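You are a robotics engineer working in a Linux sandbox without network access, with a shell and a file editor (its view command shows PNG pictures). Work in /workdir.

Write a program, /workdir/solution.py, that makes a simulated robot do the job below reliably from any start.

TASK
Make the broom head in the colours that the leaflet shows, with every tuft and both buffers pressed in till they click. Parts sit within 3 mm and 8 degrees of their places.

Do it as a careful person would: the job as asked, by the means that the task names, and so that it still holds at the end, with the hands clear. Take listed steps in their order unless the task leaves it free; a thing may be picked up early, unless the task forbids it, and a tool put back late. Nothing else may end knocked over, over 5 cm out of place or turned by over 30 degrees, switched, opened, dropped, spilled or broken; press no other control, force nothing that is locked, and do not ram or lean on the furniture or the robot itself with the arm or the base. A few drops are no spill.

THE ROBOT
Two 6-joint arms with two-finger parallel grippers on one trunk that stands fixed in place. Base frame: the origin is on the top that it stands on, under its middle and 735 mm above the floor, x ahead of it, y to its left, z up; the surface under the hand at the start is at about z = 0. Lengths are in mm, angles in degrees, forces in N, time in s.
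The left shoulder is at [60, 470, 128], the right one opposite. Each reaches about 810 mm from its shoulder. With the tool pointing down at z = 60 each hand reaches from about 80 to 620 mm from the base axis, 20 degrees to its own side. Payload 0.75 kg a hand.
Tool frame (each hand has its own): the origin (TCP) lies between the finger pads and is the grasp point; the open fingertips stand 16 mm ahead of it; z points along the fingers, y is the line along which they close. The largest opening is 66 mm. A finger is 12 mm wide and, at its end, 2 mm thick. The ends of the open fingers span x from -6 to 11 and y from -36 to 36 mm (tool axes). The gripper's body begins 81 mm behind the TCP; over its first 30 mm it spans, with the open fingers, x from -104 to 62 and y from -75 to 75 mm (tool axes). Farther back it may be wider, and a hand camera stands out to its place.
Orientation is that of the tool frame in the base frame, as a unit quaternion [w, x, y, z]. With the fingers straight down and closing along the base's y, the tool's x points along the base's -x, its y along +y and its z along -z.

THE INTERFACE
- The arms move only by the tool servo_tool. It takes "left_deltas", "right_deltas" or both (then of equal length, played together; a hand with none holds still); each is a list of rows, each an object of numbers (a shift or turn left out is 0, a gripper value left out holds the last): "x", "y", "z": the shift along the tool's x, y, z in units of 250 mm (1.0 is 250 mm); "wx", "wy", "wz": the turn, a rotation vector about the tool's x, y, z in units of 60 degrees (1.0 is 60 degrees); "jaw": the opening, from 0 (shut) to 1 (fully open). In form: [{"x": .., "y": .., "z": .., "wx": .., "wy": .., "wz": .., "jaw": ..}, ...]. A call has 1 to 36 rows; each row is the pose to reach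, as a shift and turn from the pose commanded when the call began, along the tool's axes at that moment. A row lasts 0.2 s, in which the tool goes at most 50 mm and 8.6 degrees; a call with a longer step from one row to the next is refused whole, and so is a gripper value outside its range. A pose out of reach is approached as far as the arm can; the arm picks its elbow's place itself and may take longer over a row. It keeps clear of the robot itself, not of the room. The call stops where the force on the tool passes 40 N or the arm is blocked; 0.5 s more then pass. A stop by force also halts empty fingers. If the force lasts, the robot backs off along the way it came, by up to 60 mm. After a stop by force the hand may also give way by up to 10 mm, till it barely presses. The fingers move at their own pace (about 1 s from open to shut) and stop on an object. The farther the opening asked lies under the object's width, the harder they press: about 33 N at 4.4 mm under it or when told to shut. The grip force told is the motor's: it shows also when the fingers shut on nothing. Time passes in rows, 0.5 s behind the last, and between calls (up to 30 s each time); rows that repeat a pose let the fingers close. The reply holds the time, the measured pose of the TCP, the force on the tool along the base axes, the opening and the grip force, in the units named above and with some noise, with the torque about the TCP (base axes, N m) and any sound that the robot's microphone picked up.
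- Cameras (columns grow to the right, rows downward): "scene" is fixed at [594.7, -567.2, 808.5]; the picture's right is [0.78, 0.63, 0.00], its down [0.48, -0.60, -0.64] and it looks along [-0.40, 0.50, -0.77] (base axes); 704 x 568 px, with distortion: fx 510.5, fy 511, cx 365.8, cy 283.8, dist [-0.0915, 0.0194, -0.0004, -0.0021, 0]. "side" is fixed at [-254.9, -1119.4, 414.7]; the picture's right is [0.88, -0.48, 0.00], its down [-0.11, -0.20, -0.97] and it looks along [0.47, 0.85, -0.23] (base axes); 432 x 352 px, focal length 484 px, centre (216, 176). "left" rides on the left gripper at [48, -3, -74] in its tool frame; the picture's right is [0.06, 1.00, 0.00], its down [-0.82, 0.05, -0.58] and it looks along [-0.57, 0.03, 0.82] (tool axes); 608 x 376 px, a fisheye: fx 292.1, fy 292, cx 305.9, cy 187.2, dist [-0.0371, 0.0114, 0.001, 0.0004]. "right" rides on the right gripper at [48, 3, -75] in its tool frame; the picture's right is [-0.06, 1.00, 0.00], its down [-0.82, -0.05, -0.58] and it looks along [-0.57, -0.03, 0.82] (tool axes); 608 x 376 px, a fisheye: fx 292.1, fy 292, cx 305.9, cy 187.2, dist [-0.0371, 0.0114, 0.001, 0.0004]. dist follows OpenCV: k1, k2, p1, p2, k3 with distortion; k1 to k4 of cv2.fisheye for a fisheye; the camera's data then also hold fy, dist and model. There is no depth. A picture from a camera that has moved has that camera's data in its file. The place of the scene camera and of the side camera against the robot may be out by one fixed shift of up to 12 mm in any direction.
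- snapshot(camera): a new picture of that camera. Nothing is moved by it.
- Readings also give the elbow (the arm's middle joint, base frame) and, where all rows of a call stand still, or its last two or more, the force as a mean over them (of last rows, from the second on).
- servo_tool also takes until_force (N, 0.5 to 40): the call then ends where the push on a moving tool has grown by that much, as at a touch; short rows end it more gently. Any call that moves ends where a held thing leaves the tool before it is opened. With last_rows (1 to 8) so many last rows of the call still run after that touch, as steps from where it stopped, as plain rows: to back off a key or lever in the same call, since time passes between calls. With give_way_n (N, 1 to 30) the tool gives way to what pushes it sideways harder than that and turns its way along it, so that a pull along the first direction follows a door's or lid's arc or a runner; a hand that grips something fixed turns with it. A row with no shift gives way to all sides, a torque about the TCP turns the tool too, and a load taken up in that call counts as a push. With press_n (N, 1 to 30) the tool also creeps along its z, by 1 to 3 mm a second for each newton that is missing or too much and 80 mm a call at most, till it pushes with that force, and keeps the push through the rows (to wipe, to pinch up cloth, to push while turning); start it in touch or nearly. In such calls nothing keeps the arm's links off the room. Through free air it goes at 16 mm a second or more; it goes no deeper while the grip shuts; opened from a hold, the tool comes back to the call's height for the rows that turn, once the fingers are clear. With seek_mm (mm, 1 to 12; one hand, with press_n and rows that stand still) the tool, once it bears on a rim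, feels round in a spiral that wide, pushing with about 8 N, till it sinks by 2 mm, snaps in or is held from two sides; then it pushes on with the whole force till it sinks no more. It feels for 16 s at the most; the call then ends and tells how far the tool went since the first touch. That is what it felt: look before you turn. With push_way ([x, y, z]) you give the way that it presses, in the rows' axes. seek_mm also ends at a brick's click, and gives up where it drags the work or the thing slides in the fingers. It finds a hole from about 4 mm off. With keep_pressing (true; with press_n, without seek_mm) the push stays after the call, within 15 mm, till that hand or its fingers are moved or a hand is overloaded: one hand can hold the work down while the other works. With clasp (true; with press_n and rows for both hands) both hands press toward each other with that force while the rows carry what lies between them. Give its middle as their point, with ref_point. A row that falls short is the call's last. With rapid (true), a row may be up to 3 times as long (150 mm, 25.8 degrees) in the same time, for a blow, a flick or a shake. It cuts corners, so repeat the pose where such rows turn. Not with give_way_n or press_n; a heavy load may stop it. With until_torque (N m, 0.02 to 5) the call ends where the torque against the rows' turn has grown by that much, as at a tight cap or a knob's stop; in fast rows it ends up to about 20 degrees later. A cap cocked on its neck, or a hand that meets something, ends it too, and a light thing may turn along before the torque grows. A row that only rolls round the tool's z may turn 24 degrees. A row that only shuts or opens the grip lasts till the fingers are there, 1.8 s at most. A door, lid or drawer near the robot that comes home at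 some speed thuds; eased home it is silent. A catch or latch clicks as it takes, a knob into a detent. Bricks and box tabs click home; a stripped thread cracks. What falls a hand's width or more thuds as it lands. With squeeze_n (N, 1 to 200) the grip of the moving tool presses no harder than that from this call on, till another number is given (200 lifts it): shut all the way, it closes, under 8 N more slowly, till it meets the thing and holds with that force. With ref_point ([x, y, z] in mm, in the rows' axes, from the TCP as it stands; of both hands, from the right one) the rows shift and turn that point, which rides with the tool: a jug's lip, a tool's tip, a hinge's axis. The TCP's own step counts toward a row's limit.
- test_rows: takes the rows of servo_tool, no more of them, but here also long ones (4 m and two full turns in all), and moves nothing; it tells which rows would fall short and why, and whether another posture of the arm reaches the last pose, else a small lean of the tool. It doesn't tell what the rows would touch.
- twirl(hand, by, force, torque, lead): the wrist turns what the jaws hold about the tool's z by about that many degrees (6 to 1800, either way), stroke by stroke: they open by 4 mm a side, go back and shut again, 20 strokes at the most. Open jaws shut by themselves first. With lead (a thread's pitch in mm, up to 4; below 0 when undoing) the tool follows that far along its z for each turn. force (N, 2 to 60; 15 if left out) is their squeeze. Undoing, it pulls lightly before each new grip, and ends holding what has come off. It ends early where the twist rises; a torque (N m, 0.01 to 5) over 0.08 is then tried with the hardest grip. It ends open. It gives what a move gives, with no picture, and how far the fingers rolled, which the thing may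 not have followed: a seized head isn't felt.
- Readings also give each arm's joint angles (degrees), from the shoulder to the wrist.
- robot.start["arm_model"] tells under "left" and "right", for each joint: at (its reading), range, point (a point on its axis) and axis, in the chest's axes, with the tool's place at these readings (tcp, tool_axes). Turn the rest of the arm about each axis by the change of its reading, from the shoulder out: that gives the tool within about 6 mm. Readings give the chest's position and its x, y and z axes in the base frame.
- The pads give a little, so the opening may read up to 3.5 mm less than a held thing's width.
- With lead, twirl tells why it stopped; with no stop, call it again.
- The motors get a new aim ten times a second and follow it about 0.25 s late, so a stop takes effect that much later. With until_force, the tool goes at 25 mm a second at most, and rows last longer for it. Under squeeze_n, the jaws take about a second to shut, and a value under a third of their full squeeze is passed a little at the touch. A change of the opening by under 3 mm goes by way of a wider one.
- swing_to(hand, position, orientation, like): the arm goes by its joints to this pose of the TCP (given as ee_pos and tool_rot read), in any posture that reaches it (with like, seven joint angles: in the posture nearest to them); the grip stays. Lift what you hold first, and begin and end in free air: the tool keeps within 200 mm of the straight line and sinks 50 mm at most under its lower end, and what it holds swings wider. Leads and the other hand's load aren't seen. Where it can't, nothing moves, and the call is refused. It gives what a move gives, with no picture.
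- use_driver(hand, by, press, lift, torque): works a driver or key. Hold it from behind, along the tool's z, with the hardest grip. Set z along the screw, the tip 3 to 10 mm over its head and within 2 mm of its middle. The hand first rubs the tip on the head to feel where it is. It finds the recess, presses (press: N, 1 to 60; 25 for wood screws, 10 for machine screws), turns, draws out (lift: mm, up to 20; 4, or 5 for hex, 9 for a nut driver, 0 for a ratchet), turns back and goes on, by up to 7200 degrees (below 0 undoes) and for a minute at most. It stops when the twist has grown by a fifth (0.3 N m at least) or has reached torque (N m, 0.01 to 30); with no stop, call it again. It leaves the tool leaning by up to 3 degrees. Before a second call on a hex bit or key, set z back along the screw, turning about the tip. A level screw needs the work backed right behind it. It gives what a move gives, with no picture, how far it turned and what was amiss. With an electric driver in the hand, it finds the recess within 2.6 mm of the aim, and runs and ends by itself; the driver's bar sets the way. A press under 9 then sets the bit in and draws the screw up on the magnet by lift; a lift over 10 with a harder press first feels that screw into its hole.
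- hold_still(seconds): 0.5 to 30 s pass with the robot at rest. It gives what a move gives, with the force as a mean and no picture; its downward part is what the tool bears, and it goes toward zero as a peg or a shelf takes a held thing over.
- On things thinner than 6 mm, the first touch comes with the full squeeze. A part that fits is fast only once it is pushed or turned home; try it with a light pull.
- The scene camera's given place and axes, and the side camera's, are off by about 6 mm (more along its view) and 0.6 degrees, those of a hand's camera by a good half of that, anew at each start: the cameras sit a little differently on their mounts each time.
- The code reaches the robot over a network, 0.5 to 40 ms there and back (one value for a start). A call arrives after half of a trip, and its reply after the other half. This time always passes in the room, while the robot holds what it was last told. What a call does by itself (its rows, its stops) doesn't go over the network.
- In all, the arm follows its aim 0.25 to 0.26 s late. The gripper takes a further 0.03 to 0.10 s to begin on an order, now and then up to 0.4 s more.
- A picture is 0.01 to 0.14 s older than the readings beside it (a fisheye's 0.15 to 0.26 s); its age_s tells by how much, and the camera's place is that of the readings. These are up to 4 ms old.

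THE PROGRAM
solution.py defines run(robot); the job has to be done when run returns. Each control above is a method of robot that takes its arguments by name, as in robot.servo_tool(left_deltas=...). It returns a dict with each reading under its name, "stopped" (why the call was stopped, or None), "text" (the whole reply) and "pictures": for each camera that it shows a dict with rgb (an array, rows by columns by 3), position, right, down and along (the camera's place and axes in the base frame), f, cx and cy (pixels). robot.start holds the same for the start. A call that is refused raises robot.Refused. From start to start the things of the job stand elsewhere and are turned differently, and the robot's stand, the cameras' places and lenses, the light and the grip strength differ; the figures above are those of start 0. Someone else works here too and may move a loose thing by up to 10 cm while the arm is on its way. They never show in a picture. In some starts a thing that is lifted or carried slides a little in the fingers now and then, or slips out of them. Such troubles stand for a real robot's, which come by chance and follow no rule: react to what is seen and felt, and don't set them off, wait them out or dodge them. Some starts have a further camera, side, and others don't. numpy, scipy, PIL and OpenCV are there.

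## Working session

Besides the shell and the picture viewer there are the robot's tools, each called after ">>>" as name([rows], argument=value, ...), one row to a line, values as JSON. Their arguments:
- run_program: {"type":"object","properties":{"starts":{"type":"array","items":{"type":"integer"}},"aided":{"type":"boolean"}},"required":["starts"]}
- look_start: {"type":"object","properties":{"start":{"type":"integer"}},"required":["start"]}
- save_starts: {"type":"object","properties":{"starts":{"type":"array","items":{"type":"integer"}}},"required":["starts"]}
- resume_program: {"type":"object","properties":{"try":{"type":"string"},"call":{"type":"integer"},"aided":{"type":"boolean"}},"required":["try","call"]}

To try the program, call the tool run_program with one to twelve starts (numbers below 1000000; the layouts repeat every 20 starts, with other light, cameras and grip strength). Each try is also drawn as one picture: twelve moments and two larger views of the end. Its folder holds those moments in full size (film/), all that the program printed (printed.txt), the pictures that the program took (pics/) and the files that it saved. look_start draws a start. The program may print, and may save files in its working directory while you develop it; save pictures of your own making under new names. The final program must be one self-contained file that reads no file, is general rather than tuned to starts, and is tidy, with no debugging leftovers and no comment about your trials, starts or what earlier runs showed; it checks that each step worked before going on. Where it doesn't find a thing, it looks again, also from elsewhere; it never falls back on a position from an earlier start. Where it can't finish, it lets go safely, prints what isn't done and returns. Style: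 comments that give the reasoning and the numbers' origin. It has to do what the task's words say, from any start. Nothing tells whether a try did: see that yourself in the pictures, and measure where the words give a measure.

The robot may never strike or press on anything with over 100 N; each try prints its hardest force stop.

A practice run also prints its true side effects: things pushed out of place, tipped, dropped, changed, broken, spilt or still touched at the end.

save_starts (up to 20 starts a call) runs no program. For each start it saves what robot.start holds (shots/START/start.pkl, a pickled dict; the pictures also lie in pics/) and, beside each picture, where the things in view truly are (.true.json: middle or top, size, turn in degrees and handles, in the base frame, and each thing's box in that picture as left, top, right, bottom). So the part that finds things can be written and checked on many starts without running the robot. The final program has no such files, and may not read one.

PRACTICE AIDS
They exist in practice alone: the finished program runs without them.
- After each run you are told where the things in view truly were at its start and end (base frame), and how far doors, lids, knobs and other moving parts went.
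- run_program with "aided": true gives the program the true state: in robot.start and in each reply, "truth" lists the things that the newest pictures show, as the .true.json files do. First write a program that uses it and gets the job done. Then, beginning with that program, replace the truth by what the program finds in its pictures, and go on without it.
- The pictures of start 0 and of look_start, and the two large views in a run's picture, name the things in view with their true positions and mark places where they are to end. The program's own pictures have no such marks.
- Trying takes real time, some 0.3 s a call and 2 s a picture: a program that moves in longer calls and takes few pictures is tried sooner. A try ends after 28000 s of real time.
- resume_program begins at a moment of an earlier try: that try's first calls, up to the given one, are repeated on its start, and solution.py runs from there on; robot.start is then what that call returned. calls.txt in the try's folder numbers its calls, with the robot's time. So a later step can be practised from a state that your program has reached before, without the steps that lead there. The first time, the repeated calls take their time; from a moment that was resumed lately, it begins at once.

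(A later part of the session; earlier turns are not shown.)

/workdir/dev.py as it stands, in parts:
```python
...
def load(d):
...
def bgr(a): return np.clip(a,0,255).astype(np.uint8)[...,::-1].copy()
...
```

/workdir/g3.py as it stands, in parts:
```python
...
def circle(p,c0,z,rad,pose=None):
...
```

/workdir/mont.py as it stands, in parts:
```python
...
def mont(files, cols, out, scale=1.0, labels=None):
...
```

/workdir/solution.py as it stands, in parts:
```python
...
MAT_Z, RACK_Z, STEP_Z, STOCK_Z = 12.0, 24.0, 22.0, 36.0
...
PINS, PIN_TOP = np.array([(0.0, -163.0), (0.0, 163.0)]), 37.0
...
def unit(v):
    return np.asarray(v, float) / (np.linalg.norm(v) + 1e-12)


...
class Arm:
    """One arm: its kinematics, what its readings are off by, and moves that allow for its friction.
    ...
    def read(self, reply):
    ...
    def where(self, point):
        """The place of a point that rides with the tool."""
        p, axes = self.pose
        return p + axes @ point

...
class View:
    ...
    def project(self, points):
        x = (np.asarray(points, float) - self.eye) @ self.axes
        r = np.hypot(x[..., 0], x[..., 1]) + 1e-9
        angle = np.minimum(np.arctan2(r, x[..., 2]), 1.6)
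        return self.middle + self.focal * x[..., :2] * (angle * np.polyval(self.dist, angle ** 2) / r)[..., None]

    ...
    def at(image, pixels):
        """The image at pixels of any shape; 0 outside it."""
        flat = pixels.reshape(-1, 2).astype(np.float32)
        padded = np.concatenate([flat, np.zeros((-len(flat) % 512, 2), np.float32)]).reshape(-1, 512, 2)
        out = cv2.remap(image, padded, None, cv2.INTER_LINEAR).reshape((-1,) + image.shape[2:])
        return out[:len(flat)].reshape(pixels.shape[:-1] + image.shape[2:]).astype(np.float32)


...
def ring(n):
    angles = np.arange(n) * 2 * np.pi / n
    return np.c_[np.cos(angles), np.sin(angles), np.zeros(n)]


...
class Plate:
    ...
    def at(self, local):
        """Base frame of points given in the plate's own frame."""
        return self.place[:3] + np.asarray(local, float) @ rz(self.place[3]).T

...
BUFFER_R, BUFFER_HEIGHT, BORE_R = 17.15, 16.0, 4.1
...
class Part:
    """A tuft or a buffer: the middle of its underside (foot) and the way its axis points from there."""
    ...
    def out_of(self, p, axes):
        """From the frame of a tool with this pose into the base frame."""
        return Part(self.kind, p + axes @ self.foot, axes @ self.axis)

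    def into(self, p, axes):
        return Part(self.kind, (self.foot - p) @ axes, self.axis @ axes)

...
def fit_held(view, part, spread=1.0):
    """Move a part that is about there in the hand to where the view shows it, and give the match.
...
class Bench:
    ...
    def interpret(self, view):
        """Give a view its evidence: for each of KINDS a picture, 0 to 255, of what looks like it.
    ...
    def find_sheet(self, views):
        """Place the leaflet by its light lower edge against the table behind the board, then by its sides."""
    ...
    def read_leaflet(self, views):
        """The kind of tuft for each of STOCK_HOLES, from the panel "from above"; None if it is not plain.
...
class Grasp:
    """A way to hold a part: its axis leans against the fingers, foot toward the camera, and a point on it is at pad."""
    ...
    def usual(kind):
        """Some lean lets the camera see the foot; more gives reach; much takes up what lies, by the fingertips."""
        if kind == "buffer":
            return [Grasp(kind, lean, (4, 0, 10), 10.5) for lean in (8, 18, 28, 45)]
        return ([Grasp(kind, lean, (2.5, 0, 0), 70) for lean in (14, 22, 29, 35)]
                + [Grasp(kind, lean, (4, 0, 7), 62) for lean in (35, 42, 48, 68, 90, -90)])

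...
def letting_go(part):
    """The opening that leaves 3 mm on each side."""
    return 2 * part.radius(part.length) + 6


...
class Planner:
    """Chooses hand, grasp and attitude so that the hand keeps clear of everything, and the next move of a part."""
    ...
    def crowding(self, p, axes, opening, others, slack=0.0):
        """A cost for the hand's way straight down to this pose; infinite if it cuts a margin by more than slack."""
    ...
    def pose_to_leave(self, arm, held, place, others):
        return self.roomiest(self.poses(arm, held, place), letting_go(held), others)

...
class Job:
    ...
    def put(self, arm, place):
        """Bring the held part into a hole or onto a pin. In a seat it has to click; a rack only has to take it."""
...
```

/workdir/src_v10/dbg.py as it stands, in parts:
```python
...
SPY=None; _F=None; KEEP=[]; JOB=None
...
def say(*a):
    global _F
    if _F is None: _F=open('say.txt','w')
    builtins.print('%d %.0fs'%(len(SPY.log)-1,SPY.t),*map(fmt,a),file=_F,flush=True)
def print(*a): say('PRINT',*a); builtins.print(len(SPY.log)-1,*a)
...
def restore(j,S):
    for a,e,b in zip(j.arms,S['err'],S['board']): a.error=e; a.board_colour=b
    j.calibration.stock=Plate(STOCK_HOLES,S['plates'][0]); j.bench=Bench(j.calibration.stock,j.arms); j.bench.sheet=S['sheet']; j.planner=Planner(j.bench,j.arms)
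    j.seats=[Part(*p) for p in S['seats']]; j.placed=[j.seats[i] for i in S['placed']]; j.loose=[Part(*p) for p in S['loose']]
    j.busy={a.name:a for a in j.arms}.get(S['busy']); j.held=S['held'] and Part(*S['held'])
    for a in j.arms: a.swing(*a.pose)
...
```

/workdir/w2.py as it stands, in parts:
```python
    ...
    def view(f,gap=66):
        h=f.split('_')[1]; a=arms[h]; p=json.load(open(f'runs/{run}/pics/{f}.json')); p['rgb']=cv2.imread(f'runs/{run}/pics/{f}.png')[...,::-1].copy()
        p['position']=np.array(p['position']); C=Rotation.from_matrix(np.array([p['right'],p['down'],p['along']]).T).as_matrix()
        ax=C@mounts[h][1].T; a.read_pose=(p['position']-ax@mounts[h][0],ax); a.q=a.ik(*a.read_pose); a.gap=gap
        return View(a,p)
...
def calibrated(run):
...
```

```bash
cd /workdir && cat > w11.py <<'EOF'
from w2 import *
r='035_start117'; job,fs,view=calibrated(r)
V=[job.bench.interpret(view(f)) for f in fs[:40]]; job.bench.find_sheet(V); kinds=job.bench.read_leaflet(V); b=job.bench
job.planner=Planner(b,job.arms)
seats=[Part(k,s) for k,s in zip(kinds,b.seats)]+[Part('buffer',b.stock.at([*p,STEP_Z-STOCK_Z])) for p in PINS]
ims=[]
for f in('762_right','791_left'):
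    v=b.interpret(view(f,32)); held=Grasp.usual('buffer')[0].held; part=held.out_of(*v.tool); q=fit_held(v,part); h=part.into(*v.tool); print(f,q,h.foot,h.axis,v.tool[0],v.tool[1][:,2],v.q)
    im=cv2.resize(bgr(v.rgb),None,fx=4,fy=4,interpolation=cv2.INTER_CUBIC); im=(255*(im/255.)**.6).astype(np.uint8)
    def dots(P,c):
        for u in v.project(P): cv2.circle(im,tuple(((u+.5)*4).astype(int)),1,c,-1)
    pin=b.stock.at([*PINS[1],PIN_TOP-STOCK_Z]); dots(pin+ring(24)*3.5,(0,255,0))
    side=unit(np.cross(part.axis,[0,1,.01])); sp=ring(40)[:,:2]@[side,np.cross(side,part.axis)]
    dots(part.at(16)+sp*BUFFER_R,(0,255,255)); dots(part.at(16)+sp[::2]*BORE_R,(0,255,255)); dots(part.at(0)+sp*BUFFER_R,(0,0,255))
    ims.append(im[80:1000,850:1550])
mont(ims,2,'v/pins.png',.9)
c,pose=job.planner.pose_to_leave(job.arms[0],h,seats[15],seats[:15]); print(c,pose, job.planner.crowding(*pose,letting_go(h),seats[:15]))
T3=lambda p:(p.kind,p.foot,p.axis)
pickle.dump(dict(err=[a.error for a in job.arms],plates=[p.place for p in job.calibration.plates],sheet=b.sheet,seats=[T3(p) for p in seats],placed=list(range(15)),loose=[],busy='left',held=T3(h),board=[a.board_colour for a in job.arms]),open('s117.pkl','wb'))
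EOF
python w11.py
cat > r117.py <<'EOF'
def _get117(j):
    restore(j,pickle.load(open('/workdir/s117.pkl','rb')))
    a=j.arms[0]; sv=a.servo
    def servo(*x,**k):
        sv(*x,**k); say('      ',a.where(j.held.foot)-j.seats[15].foot if j.held else 0,'F',a.force,'gap',a.gap,'clicks',a.clicks)
    j.arms[0].__class__=type('A',(Arm,),{'read':lambda s,r:(Arm.read(s,r),say('     ',s.where(j.held.foot)-j.seats[15].foot if j.held else 0,'F',s.force,'M',r['left_moment'],'gap',s.gap,'clicks',s.clicks))})
    j.put(a,j.seats[15])
    r=SPY.snapshot(camera='scene'); builtins.print([(t['name'][:4],t['centre'],t['tilt']) for t in r.get('truth',[]) if 'buffer' in t['name']])
    builtins.print(open('say.txt').read()[-3500:])
    raise SystemExit
Job.get_to_know_the_bench=_get117
_run2=run
def run(robot):
    try: _run2(robot)
    except SystemExit: pass
EOF
./mk.sh src/dbg.py r117.py
```

```text
762_right 1.033186013955644 [ 6.35  0.23 20.26] [-0.11  0.01 -0.99] [346.14   0.41 141.57] [ 0.    0.14 -0.99] [ 56.94 -42.81  41.94   7.51  82.94 -28.57]
791_left 0.9542782172952707 [ 5.07  0.09 18.56] [-0.13 -0.01 -0.99] [215.97 122.95 139.25] [-0.   -0.14 -0.99] [-62.52 -77.55  94.81  -5.29  68.47  28.44]
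1.6417514269275288 (array([215.29, 122.6 ,  41.06]), array([[-0.  ,  1.  , -0.01],
       [ 0.99, -0.  , -0.13],
       [-0.13, -0.01, -0.99]])) 1.5496941905042263
```

View /workdir/v/pins.png

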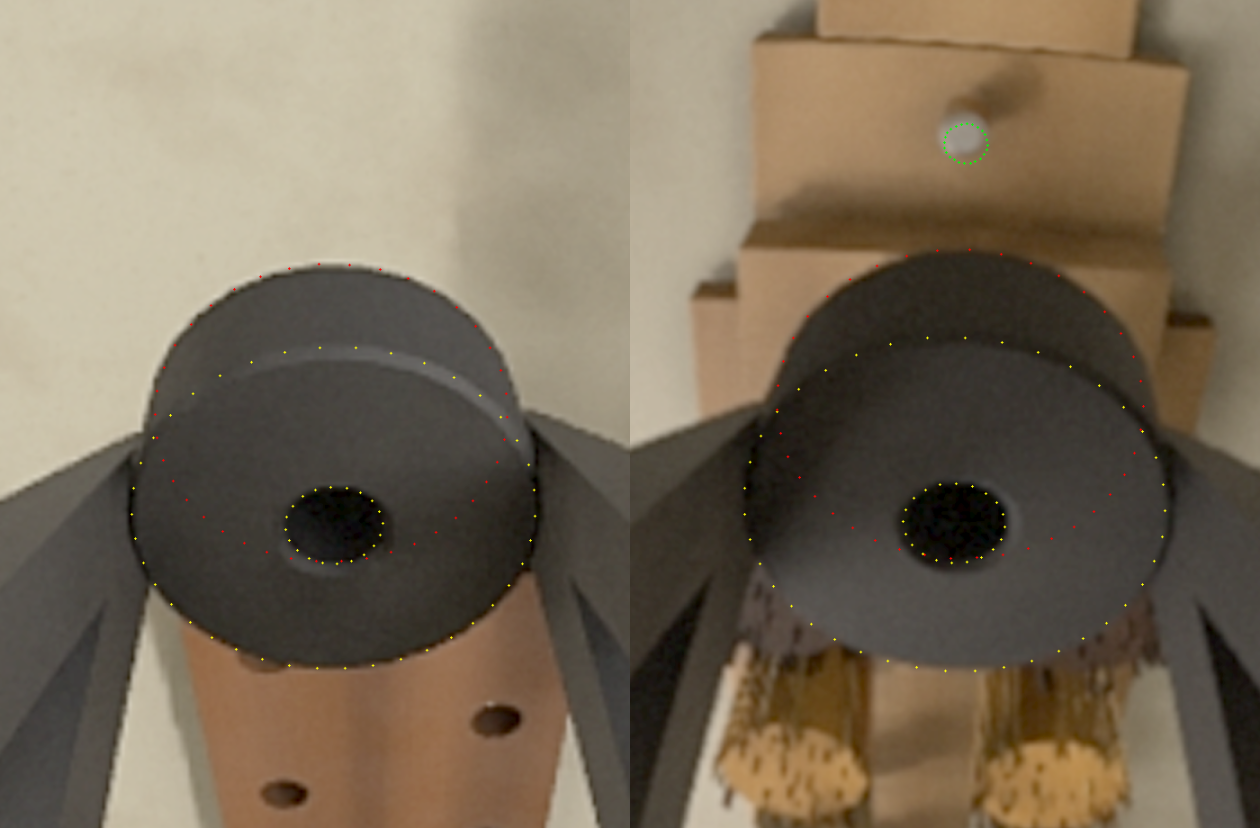

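```bash
cd /workdir && cat > solution.py <<'EOF'
def run(robot):
    def show(tag, r):
        print(tag, {k: v for k, v in r.items() if k in ("time_s","heard","stopped","left_ee_pos","left_contact_force","left_moment","left_finger_gap","left_grasp_force","left_tool_rot")})
    def truth(tag):
        r = robot.snapshot(camera="scene")
        print(tag, [(t["name"][:4], [round(x) for x in t["centre"]], t.get("tilt")) for t in r.get("truth", [])])
    show("start", robot.start)
    truth("now")
    show("hold", robot.hold_still(seconds=1))
    show("open", robot.servo_tool(left_deltas=[{"jaw": 40.3 / 66}] * 3))
    truth("opened")
    show("rise", robot.servo_tool(left_deltas=[{"z": -0.1 * k, "x": -0.014 * k} for k in (1, 2, 3, 4, 4)]))
    truth("risen")
EOF
```

```text
(no output)
```

>>> resume_program(try="035_start117", call=751, aided=true)

```text
start 117: the program ran to its end; ended at 990 s after 6 calls; force stops 0; side effects: broom tuft11 on the floor; broom buffer1 on the floor; broom tuft7 does not stay where it was left; broom tuft12 does not stay where it was left; broom tuft10 does not stay where it was left; broom tuft6 does not stay where it was left; picture: runs/037_start117/film.png
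truly, at the start (base frame, mm): cream tuft middle [412.0, -139.0, 52.0], turned 31.0 degrees; cream tuft middle [370.0, 402.0, 27.0], turned -168.0 degrees; cream tuft middle [433.0, -52.0, 52.0], turned -178.0 degrees; cream tuft middle [250.0, 280.0, 52.0], turned -117.0 degrees; cream tuft middle [435.0, 312.0, 52.0], turned 65.0 degrees; cream tuft middle [293.0, 356.0, 52.0], turned -177.0 degrees; golden tuft middle [360.0, -49.0, 52.0], turned 97.0 degrees; golden tuft middle [361.0, 66.0, 52.0], turned -117.0 degrees; golden tuft middle [441.0, -297.0, 52.0], turned 152.0 degrees; golden tuft middle [430.0, 52.0, 52.0], turned -44.0 degrees; dark brown tuft middle [412.0, 217.0, 52.0], turned 13.0 degrees; dark brown tuft middle [250.0, -241.0, 52.0], turned 122.0 degrees; dark brown tuft middle [413.0, -186.0, 52.0], turned -159.0 degrees; dark brown tuft middle [418.0, 151.0, 52.0], turned 146.0 degrees; rubber buffer middle [318.0, -124.0, 20.0], turned -161.0 degrees; rubber buffer middle [252.0, -296.0, 20.0], turned -96.0 degrees
truly, at the end (base frame, mm): cream tuft middle [550.0, -445.0, 10.0], turned 83.0 degrees; cream tuft middle [275.0, -54.0, 94.0], turned 76.0 degrees; cream tuft middle [328.0, -168.0, 31.0], turned -61.0 degrees; cream tuft middle [300.0, -334.0, 21.0], turned -176.0 degrees; cream tuft middle [294.0, -24.0, 84.0], turned 21.0 degrees; cream tuft middle [690.0, -2788.0, -725.0], turned -177.0 degrees; golden tuft middle [238.0, -126.0, 114.0], turned 51.0 degrees; golden tuft middle [662.0, -198.0, 10.0], turned -113.0 degrees; golden tuft middle [227.0, -179.0, 101.0], turned 142.0 degrees; golden tuft middle [329.0, 16.0, 66.0], turned -73.0 degrees; dark brown tuft middle [404.0, -9.0, 31.0], turned 25.0 degrees;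 dark brown tuft middle [256.0, -179.0, 128.0], turned 77.0 degrees; dark brown tuft middle [218.0, -149.0, 126.0], turned -165.0 degrees; dark brown tuft middle [328.0, 36.0, -15.0], turned 48.0 degrees; rubber buffer middle [209.0, 99.0, 19.0], turned -177.0 degrees; rubber buffer middle [-474.0, -1807.0, -718.0], turned -135.0 degrees
ime_s': 985.2, 'left_ee_pos': [212.5, 136.8, 41.4], 'left_tool_rot': [0.025, 0.702, 0.71, -0.05], 'left_contact_force': [-0.1, -0.5, 0.9], 'left_moment': [-0.02, 0.0, -0.01], 'left_finger_gap': 33.1, 'left_grasp_force': 26.7}
now [('crea', [550, -443, 10], 86), ('crea', [269, -45, 96], 23), ('crea', [327, -165, 31], 101), ('crea', [297, -330, 21], 86), ('crea', [288, -17, 85], 16), ('crea', [690, -2788, -725], 86), ('gold', [231, -117, 116], 16), ('gold', [662, -198, 10], 86), ('gold', [220, -170, 104], 17), ('gold', [325, 23, 67], 18), ('dark', [398, -3, 30], 89), ('dark', [249, -171, 130], 16), ('dark', [211, -140, 129], 33), ('dark', [323, 43, -15], 175), ('rubb', [208, 114, 33], 53), ('rubb', [-474, -1807, -718], 90)]
hold {'stopped': None, 'time_s': 986.8, 'left_ee_pos': [212.5, 136.8, 41.4], 'left_tool_rot': [0.025, 0.702, 0.71, -0.05], 'left_contact_force': [-1.4, 0.1, 0.8], 'left_moment': [0.01, -0.01, 0.02], 'left_finger_gap': 33.1, 'left_grasp_force': 27.1}
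open {'stopped': None, 'time_s': 988.1, 'left_ee_pos': [212.3, 137.2, 41.4], 'left_tool_rot': [0.024, 0.702, 0.71, -0.05], 'left_contact_force': [-0.8, 1.3, 0.3], 'left_moment': [-0.04, -0.01, 0.04], 'left_finger_gap': 40.1, 'left_grasp_force': 0.1}
opened [('crea', [550, -444, 10], 86), ('crea', [272, -50, 95], 22), ('crea', [327, -166, 31], 101), ('crea', [299, -332, 21], 86), ('crea', [292, -21, 84], 16), ('crea', [690, -2788, -725], 86), ('gold', [234, -122, 115], 16), ('gold', [662, -198, 10], 86), ('gold', [223, -175, 102], 16), ('gold', [328, 18, 66], 17), ('dark', [401, -8, 31], 88), ('dark', [252, -176, 129], 16), ('dark', [214, -145, 127], 32), ('dark', [326, 38, -15], 175), ('rubb', [208, 100, 19], 0), ('rubb', [-474, -1807, -718], 90)]
rise {'stopped': None, 'time_s': 989.6, 'left_ee_pos': [214.4, 134.6, 134.5], 'left_tool_rot': [0.015, 0.706, 0.707, -0.048], 'left_contact_force': [0.4, -0.3, -1.7], 'left_moment': [-0.07, 0.03, -0.01], 'left_finger_gap': 40.1, 'left_grasp_force': 0.0}
risen [('crea', [550, -445, 10], 86), ('crea', [275, -54, 94], 22), ('crea', [328, -168, 31], 101), ('crea', [300, -334, 21], 86), ('crea', [294, -24, 84], 15), ('crea', [690, -2788, -725], 86), ('gold', [238, -126, 114], 15), ('gold', [662, -198, 10], 86), ('gold', [227, -179, 101], 16), ('gold', [329, 16, 66], 18), ('dark', [404, -9, 31], 88), ('dark', [256, -179, 128], 15), ('dark', [218, -149, 126], 32), ('dark', [328, 36, -15], 175), ('rubb', [209, 99, 19], 0), ('rubb', [-474, -1807, -718], 90)]
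```

```bash
cd /workdir && cp final_v10.py solution.py && wc -l solution.py
```

```text
1829 solution.py
```

```bash
cd /workdir && cat src/g_job.py
```

```text
# Where the left hand goes to take pictures; the right one mirrors it. First, to find the stock: x, y, z.
FIRST_LOOKS = (215, 20, 215), (215, -40, 240), (250, 80, 240), (180, 20, 260), (290, 20, 260)
# Round the stock and over a rack, with all joints in play: x and y from the stock, z, yaw, lean.
CALIBRATION_LOOKS = ((0, 30, 150, -50, 0), (-20, 60, 150, -30, 20), (10, 60, 170, 50, -10),
                     (70, 200, 200, 0, 0), (100, 260, 170, -20, 10))
# Over half the bench, so that each spot and the leaflet are seen several times: x from the stock, y, z, yaw.
STATIONS = ((45, 40, 220, 0), (95, 100, 220, 0), (45, 160, 220, 0), (45, 220, 220, -45), (145, 220, 220, -45),
            (145, 220, 220, 0), (65, 230, 220, 0), (95, 280, 220, 45), (195, 280, 220, 45), (195, 280, 220, 90),
            (45, 340, 220, 0), (45, 460, 220, 0), (145, 400, 270, -90), (245, 400, 270, -90))


class Job:
    def __init__(self, robot):
        self.arms = [Arm(robot, "left"), Arm(robot, "right")]
        self.calibration = Calibration(self.arms)
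        self.bench = self.planner = None
        self.seats, self.placed, self.loose = [], [], []
        self.silent = []        # seats whose part is in and was pressed, but gave no click
        self.busy = None        # the arm that is over the work
        self.held = None        # what it holds, in its tool's frame
        self.views = []         # pictures of the loose parts as they are now

    # Moving about

    @staticmethod
    def parked(arm):
        return np.array([300, 450 * arm.side, 280.0]), attitude(0)

    def use(self, arm):
        """Only one arm is over the work at a time."""
        if self.busy not in (None, arm):
            self.travel(self.busy, *self.parked(self.busy))
            self.withdraw(self.busy)
        self.busy = arm

    def travel(self, arm, p, axes, jaw=None):
        """Rise, cross above the tufts and come down to a pose. Long ways and turns keep well short of the leaflet."""
        self.use(arm)
        height = CARRY if self.held and self.held.is_tuft else OVER
        way = [(np.r_[at[:2], max(at[2], height)], turned) for at, turned in (arm.pose, (p, axes))]
        # The leaflet's foot is at least 250 mm beyond the stock, and the hand's body stands out by 104.
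        short = self.calibration.stock.place[0] + 140 if self.calibration.stock else np.inf
        if max(at[0] for at, _ in way) > short and not alike(*way, 100, 20):
            way[1:1] = [(np.r_[min(at[0], short), at[1:]], turned) for at, turned in way]
        arm.move(*[arm.within_reach(*pose) for pose in way + [(p, axes)]], jaw=jaw)

    @staticmethod
    def rise(arm, z=OVER):
        p, axes = arm.pose
        arm.move(arm.within_reach(np.r_[p[:2], max(p[2], z)], axes), step=25)

    def withdraw(self, arm):
        """Rise into free air and command that pose outright: rows are relative, and one may have been cut short."""
        self.rise(arm, CARRY)
        arm.swing(*arm.within_reach(*arm.pose))

    # Looking

    def calibrate(self, arm):
        """Find the stock, then see it and a rack from several sides."""
        for x, y, z in FIRST_LOOKS:
            self.travel(arm, np.array([x, arm.side * y, z], float), attitude(0))
            if self.calibration.add(arm.look()):
                break
        else:
            raise Trouble("the stock is not to be seen")
        x0, y0 = self.calibration.stock.place[:2]
        for x, y, z, yaw, lean in CALIBRATION_LOOKS:
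            arm.move((np.array([x0 + x, y0 + arm.side * y, z]), attitude(arm.side * yaw, lean)))
            self.views.append(arm.look())
            self.calibration.add(self.views[-1])

    def survey(self, arm, nth=0):
        """Pictures of an arm's half of the bench; each further round is taken from other places."""
        shift, spin = ((0, 0, 0), 0) if nth % 2 == 0 else ((-30, 35, -30), -20)
        views = []
        for station in STATIONS:
            p = (np.add(station[:3], shift) + [self.calibration.stock.place[0], 0, 0]) * [1, arm.side, 1]
            pose = p, attitude(arm.side * (station[3] + spin), -20)
            arm.move(pose) if views else self.travel(arm, *pose, jaw=66)
            views.append(arm.look())
        return views

    def get_to_know_the_bench(self):
        for arm in self.arms:
            arm.swing(*self.parked(arm))
        for arm in self.arms:
            self.calibrate(arm)
            for view in self.survey(arm):
                self.views.append(view)
                self.calibration.add(view, refit=False)
            self.calibration.fit()
        self.bench = Bench(self.calibration.stock, self.arms)
        self.planner = Planner(self.bench, self.arms)
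        for view in self.views:
            view.place(view.arm.error)
            self.bench.interpret(view)
        for nth in range(1, 4):
            self.bench.find_sheet(self.views)
            kinds = self.bench.read_leaflet(self.views)
            if kinds:
                break
            self.views += [self.bench.interpret(view) for arm in self.arms for view in self.survey(arm, nth)]
        else:
            raise Trouble("the leaflet could not be read")
        self.seats = [Part(kind, seat) for kind, seat in zip(kinds, self.bench.seats)]
        self.seats += [Part("buffer", self.bench.stock.at([*pin, STEP_Z - STOCK_Z])) for pin in PINS]
        self.take_stock(0.55)

    def empty_seats(self, kind):
        return [seat for seat in self.seats if seat.kind == kind and seat not in self.placed]

    def missing(self):
        known = [part.kind for part in self.loose]
        return {kind: max(0, len(self.empty_seats(kind)) - known.count(kind)) for kind in KINDS}

    def others(self, part=None):
        return [other for other in self.placed + self.loose if other is not part]

    def take_stock(self, least):
        """Forget the loose parts that the pictures no longer show in their places, and search them for the missing."""
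        def still_there(part):
            views = [view for view in views_of(self.views, part, 5) if np.linalg.norm(view.eye - part.foot) < 380]
            bench = self.bench.among(self.others(part))
            return len(views) < 3 or (fit_upright(views, part) if part.upright else fit_free(views, part, bench)) > 0.6

        self.loose = list(filter(still_there, self.loose))
        if any(self.missing().values()):
            self.loose += Search(self.views, self.bench, self.others()).parts(self.missing(), least)

    def search(self, nth):
        """Look for what is missing: on the side of the arm that last worked, then on the other.

        Clutter matches a part by up to 0.7, so a poor match is believed only when there is nowhere else to look.
        """
        self.views = self.views[-len(STATIONS):]
        for arm, least in zip(sorted(self.arms, key=lambda arm: arm is not self.busy), (0.75, 0.55)):
            self.views += [self.bench.interpret(view) for view in self.survey(arm, nth)]
            self.take_stock(least)
            if not any(self.missing().values()):
                return

    def inspect(self, arm, part, axes):
        """Measure a part again from just above, as it may have rolled or been moved."""
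        # The fingers hide nothing that lies 14 degrees from their direction, seen from the camera.
        sight, camera = axes @ ry(-14)[:, 2], axes @ [48, 0, -74]
        p = part.middle - camera + sight * (max(OVER - part.middle[2], 75) + camera[2]) / sight[2]
        level, tilted, self.views = copy.copy(part), copy.copy(part), []

        def look(aside):
            self.travel(arm, p + aside * axes[:, 1] * [1, 1, 0], axes, jaw=letting_go(part) + 8)
            self.views.append(self.bench.interpret(arm.look()))

        quality, found = 0, level
        if part.is_tuft and part.upright:
            look(0)
            quality = fit_upright(self.views, level, 12)
        if quality < 0.7:
            look(-30)       # only two views tell how a part is tilted
            look(30)
            bench = self.bench.among(self.others(part))
            views = [without(view, bench.parts) for view in self.views]
            upright = [fit for fit in fit_seated(views, bench, part.kind) if math.dist(fit[1].middle, part.middle) < 60]
            if part.upright:
                upright.append((fit_upright(self.views, level, 12), level))
            fits = [(quality + 0.1, fit) for quality, fit in upright]       # the likelier poses
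            fits += [(fit_free(views, tilted, bench), tilted), *fit_lying(views, bench, part.kind, part.middle)]
            quality, found = max(fits, key=first)
        if quality < 0.6 or found.doubles(self.placed):
            self.loose.remove(part)
            raise Trouble(f"the {part.kind} part is no longer where it was")
        seen = colours(self.views[-1], found.at(np.linspace(0.4, 0.95, 7) * found.length))
        part.foot, part.axis, self.views = found.foot, found.axis, []
        likest = max(KINDS[:3], key=seen.get)
        if part.is_tuft and seen[likest] > seen[part.kind] + 0.5:
            taken_for, part.kind = part.kind, likest
            raise Trouble(f"the tuft that was taken for {taken_for} is {likest}")

    def look_over(self):
        """See from above that every seat still has its part, and count those that do not as empty."""
        views = []
        for arm in sorted(self.arms, key=lambda arm: arm is not self.busy):
            for y in (35, 125):
                self.travel(arm, self.bench.stock.at([-15, arm.side * y, 150]), attitude(0, -10), jaw=66)
                views.append(self.bench.interpret(arm.look()))
        for seat in self.seats:
            top = seat.at(seat.length) + ring(12) * 0.7 * seat.radius(seat.length)
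            near = sorted(views, key=lambda view: math.dist(view.eye[:2], seat.foot[:2]))[:2]
            if max(colours(view, top)[seat.kind] for view in near) < 0.25:
                self.placed.remove(seat)

    # Handling

    def reach_for(self, move, opening):
        """Bring the fingers down to a part. Till it is in the hand, its place is unknown and this pose has failed."""
        _, part, arm, _, (p, axes), place = move
        self.travel(arm, np.r_[p[:2], max(OVER, p[2] + 40)], axes, jaw=opening)
        self.loose.remove(part)
        self.planner.shunned.append(move.pose)
        # A makeshift has little to spare, so it is come to by small steps from over all that is near.
        # Its fingertips may come to rest on an edge beside the part, and still get hold of it.
        tops = [other.at([0, other.length])[:, 2].max() for other in [part] + self.others() if other.distance(p) < 35]
        height, enough = (10, 3) if place else (np.clip(max(tops, default=0) + 32 - p[2], 10, 70), 6)
        arm.hover(p, axes, TCP, height)
        if arm.lower(TCP, p, height - 10) > enough:
            raise Trouble(f"something is in the fingers' way to the {part.kind} part")

    def shove(self, move):
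        _, part, arm, _, (p, axes), _ = move
        self.reach_for(move, FORK)
        way = SHOVE * unit((part.middle - p - axes @ FINGERTIPS) * [1, 1, 0])
        arm.move((p + way, axes), step=5)
        raise Trouble(f"no grasp had room at the {part.kind} part, so it was pushed on")

    def pick(self, move):
        _, part, arm, grasp, (p, axes), _ = move
        self.reach_for(move, grasp.opening)
        taken, clicks = part.into(*arm.pose), arm.clicks
        arm.grip(0)
        if arm.clicks > clicks:
            raise Trouble(f"the {part.kind} part was in a seat, and has clicked home between the fingers")
        if not -7 < arm.gap - grasp.width < 4:      # the pads give, so the opening reads too small
            raise Trouble(f"the fingers did not close on the {part.kind} part")
        self.planner.shunned.pop()
        self.held = Part(part.kind, taken.foot * [1, 0, 1], unit(taken.axis * [1, 0, 1]))       # the pads centre it
        if not part.upright:
            out = self.planner.way_out(part, move.pose, grasp.width, self.others())
            arm.move(arm.within_reach(p + out, axes), step=10)

    def see_held(self, arm, least):
        """Measure how the part sits in the hand, as it may have slid. It has to match by least or more."""
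        view = self.bench.interpret(arm.look())
        for spread in (1, 2.5) if arm.gap > 5 else ():
            part = self.held.out_of(*view.tool)
            if fit_held(view, part, spread) > least:
                self.held = part.into(*view.tool)
                return view
        raise Trouble(f"the {self.held.kind} part is not properly in the hand")

    def drift(self, view, place):
        """How far from their reckoned places this view shows the holes around place."""
        rims = self.bench.seats * [1, 1, 0] + self.bench.height(self.bench.seats)[:, None] * UP
        pixels = find_holes(view)
        shifts = [seen - rim for rim in rims if math.dist(rim[:2], place.foot[:2]) < 65
                  for seen in view.on_plane(pixels, rim[2]) if math.dist(seen, rim) < 6]
        return np.median(shifts, axis=0) if shifts else np.zeros(3)

    def carry(self, arm, place, height):
        """Take the held part over place, with the tool at this height; gives the tool's attitude there."""
        _, pose = self.planner.pose_to_leave(arm, self.held, place, self.others())
        if not pose:
            raise Trouble(f"no room for the hand with the {place.kind} part")
        self.travel(arm, np.r_[pose[0][:2], height], pose[1])
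        return pose[1]

    def bring_over(self, arm, place):
        """Carry the held part over place and see both. Gives the tool's attitude, and where place is seen."""
        # A tuft is first seen higher up: one that has swung in the fingers must not go down between the others.
        for height in (CARRY, OVER) if place.is_tuft else (OVER,):
            axes = self.carry(arm, place, height)
            # Held level over the board, a cream tuft matches by as little as 0.55; to lay it down needs no close aim.
            view = self.see_held(arm, 0.6 if place.upright else 0.45)
        return axes, place.foot + self.drift(view, place)

    def put(self, arm, place):
        """Bring the held part into a hole or onto a pin. In a seat it has to click; a rack only has to take it."""
        is_seat, clicks = place in self.seats, arm.clicks
        depth = (self.bench.height(place.foot) if place.is_tuft else PIN_TOP) - place.foot[2]
        # A part finds its way from 1.5 mm off, so after a miss the aim goes round a circle. It begins toward
        # the shoulder, because the soft joints let a part that meets a rim creep 2 mm the other way.
        circle = ring(6) @ rz(heading(arm.shoulder - place.foot)).T
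        for aside in (0 * UP, circle[0], *(2.2 * circle)):
            axes, goal = self.bring_over(arm, place)
            goal, foot = goal + aside, self.held.foot
            half_in = Part(place.kind, goal + depth / 2 * UP, place.axis)
            arm.hover(*aligned(self.held, half_in, axes), foot, depth / 2 + 14)
            left = arm.lower(foot, goal, depth + 1)
            if is_seat and left < depth - 4:
                self.press(arm, foot, goal, clicks)
                left = arm.where(foot)[2] - goal[2] if place.is_tuft else 0
            if left < 6 or arm.clicks > clicks:
                break
            arm.push(foot, 0)       # it stands on the rim, where it would topple
            self.withdraw(arm)
        else:
            raise Trouble(f"the {place.kind} part would not go in")
        # From here on it is never pulled: the stock is light, and would come out of its cradle.
        self.let_go(arm)
        if is_seat and arm.clicks > clicks:
            self.placed.append(place)
        else:
            self.loose.append(copy.copy(place))

    def lay(self, arm, place, axes, doubt=0):
        """Leave the held part at a place on the board. It is lowered by touch, from doubt mm higher than usual."""
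        arm.hover(*aligned(self.held, place, axes), self.held.foot, 14 + doubt)
        arm.lower(self.held.foot, place.foot, 6 + doubt)
        self.let_go(arm)
        self.loose.append(copy.copy(place))

    def lay_anywhere(self, arm):
        """A part that is held anyhow may have swung, and hang lower than is thought."""
        place = self.planner.open_stand(arm, self.held, self.others())
        self.lay(arm, place, self.carry(arm, place, OVER), 40)

    @staticmethod
    def press(arm, point, goal, clicks):
        """Press harder and harder till one more click is heard, which takes 3 to 20 N; tells whether it came."""
        for force in (6, 10, 15, 20, 25):
            if arm.clicks == clicks and arm.where(point)[2] > goal[2] - 6:      # any deeper, there is nothing to press
                arm.push(point, force)
        return arm.clicks > clicks

    def let_go(self, arm):
        """The joints' load comes off first, or the hand would jump; 2 N remain so as not to pull."""
        arm.push(self.held.foot, 2)
        arm.grip(letting_go(self.held))
        self.held = None
        self.rise(arm)

    def poke(self, arm, part, seat, axes):
        """Press a part that is in its seat home with the shut fingertips."""
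        top, clicks = seat.at(seat.length), arm.clicks
        p = top - axes @ FINGERTIPS
        self.travel(arm, np.r_[p[:2], OVER + 10], axes, jaw=0)
        arm.hover(p, axes, FINGERTIPS, 24)
        arm.lower(FINGERTIPS, top, 16)
        clicked = self.press(arm, FINGERTIPS, top, clicks)
        left = arm.where(FINGERTIPS)[2] - top[2]
        arm.push(FINGERTIPS, 0)
        self.rise(arm)
        if not clicked and abs(left) > 5:
            raise Trouble(f"the {part.kind} part could not be pressed home")
        self.loose.remove(part)
        self.placed.append(seat)
        if not clicked:
            self.silent.append(seat)

    def recover(self):
        """After a trouble: get the hand up and empty."""
        arm = self.busy
        if arm.gap < 5:
            self.held = None
        elif arm.shut and not self.held:
            arm.grip(min(arm.gap + 6, 66))
        self.withdraw(arm)
        if self.held:
            self.lay_anywhere(arm)

    # The job

    def moves(self, kind):
        """Moves that bring a part of this kind nearer to a seat, the most wanted first; None for an impossible one."""
        plan, seats = self.planner, self.empty_seats(kind)
        # The outermost part goes first, which leaves the ones that both arms reach for the last seats.
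        parts = [part for part in self.loose if part.kind == kind]
        parts.sort(key=lambda part: -abs(self.bench.stock.local(part.foot)[1]))
        # What is in its seat has only to be pressed. On a tuft's top the hand is above all its neighbours.
        for part in parts:
            for seat in filter(part.sits_in, seats):
                move = plan.next_move(seat, [seat], [] if seat.is_tuft else self.others(part))
                yield move and move._replace(part=part)
        # What has fallen on the stock is taken off before more tufts wall it in.
        for part in self.loose:
            if any(part.distance(seat.at([10, 45, 80])).min() < 25 for seat in self.seats):
                yield plan.move_aside(part, self.others(part))
        # A part's tilt in the hand is known well enough for a seat only if it stood upright before.
        for relays in range(4):
            yield from (plan.next_move(part, seats, self.others(part), relays)
                        for part in parts if relays or part.upright)
        # No usual grasp has room: try a fair makeshift one, then clear the neighbours away.
        yield from (plan.makeshift(part, self.others(part), self.arms, 12) for part in parts)
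        for other in self.loose:
            if any(other is not part and math.dist(other.middle, part.middle) < 90 for part in parts):
                yield plan.move_aside(other, self.others(other))
        # Still none: a poor grasp, a push out of the corner, any grasp at all.
        for part in parts:
            yield plan.makeshift(part, self.others(part), self.arms, 20)
            yield plan.shove(part, self.others(part), self.arms)
            yield plan.makeshift(part, self.others(part), self.arms)

    def step(self, move):
        """Carry out a move, unless the part turns out to lie so that it has to be planned anew."""
        _, part, arm, grasp, (_, axes), place = move
        self.inspect(arm, part, axes)
        if any(map(part.sits_in, self.empty_seats(part.kind))):     # it may have clicked already, so it is not pulled
            if place in self.seats and part.sits_in(place):
                self.poke(arm, part, place, axes)
        elif not grasp:
            if move := self.planner.shove(part, self.others(part), [arm]):
                self.shove(move)
        elif not place:
            if move := self.planner.makeshift(part, self.others(part), [arm]):
                self.pick(move)
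                self.lay_anywhere(arm)
        elif part.upright or place not in self.seats:
            _, pose = self.planner.pose_to_take(arm, grasp, part, self.others(part))
            if pose:
                self.pick(move._replace(pose=pose))
                if place in self.seats or self.planner.is_hole(place):
                    self.put(arm, place)
                else:
                    self.lay(arm, place, self.bring_over(arm, place)[0])

    def work(self):
        """The leaflet's order is that of KINDS. Each of the 16 parts takes one to four moves."""
        troubles, upset = [], False     # how many parts were set at each trouble; whether the last is still to mend
        for _ in range(120):
            try:
                if upset:
                    self.recover()
                    self.search(len(troubles) - 1)
                    upset = False
                if len(self.placed) == len(self.seats):
                    self.look_over()
                kinds = [kind for kind in KINDS if self.empty_seats(kind)]
                if not kinds:
                    return
                move = next(filter(None, self.moves(kinds[0])), None)
                if not move:
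                    self.planner.shunned.clear()        # a pose that has failed once is better than none
                    raise Trouble(f"no {kinds[0]} part is found that can be brought to a seat")
                self.step(move)
            except Trouble as trouble:
                troubles.append(len(self.placed))
                if troubles.count(len(self.placed)) == 10:
                    raise
                print(f"Trying again: {trouble}")
                upset = True
        raise Trouble("too many moves led nowhere")

    def report(self):
        if not self.seats:
            print("Not done: no part was set.")
        for kind in KINDS:
            if self.empty_seats(kind):
                print(f"Not done: {len(self.empty_seats(kind))} {kind} part(s) are not set.")
        for seat in self.silent:
            print(f"Not sure: the {seat.kind} part at {seat.foot[:2].round()} was pressed, but gave no click.")
        if self.seats and len(self.placed) == len(self.seats) and not self.silent:
            print("Done: all tufts and both buffers clicked home.")


def run(robot):
    job = Job(robot)
    try:
        job.get_to_know_the_bench()
        job.work()
    except Exception as trouble:        # whatever it is, the hand still has to be emptied and taken away
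        print(f"Stopped: {trouble}")
    try:
        if job.busy:
            job.recover()
        job.use(None)
    except Trouble as trouble:
        print(f"The hand is not clear: {trouble}")
    job.report()
```

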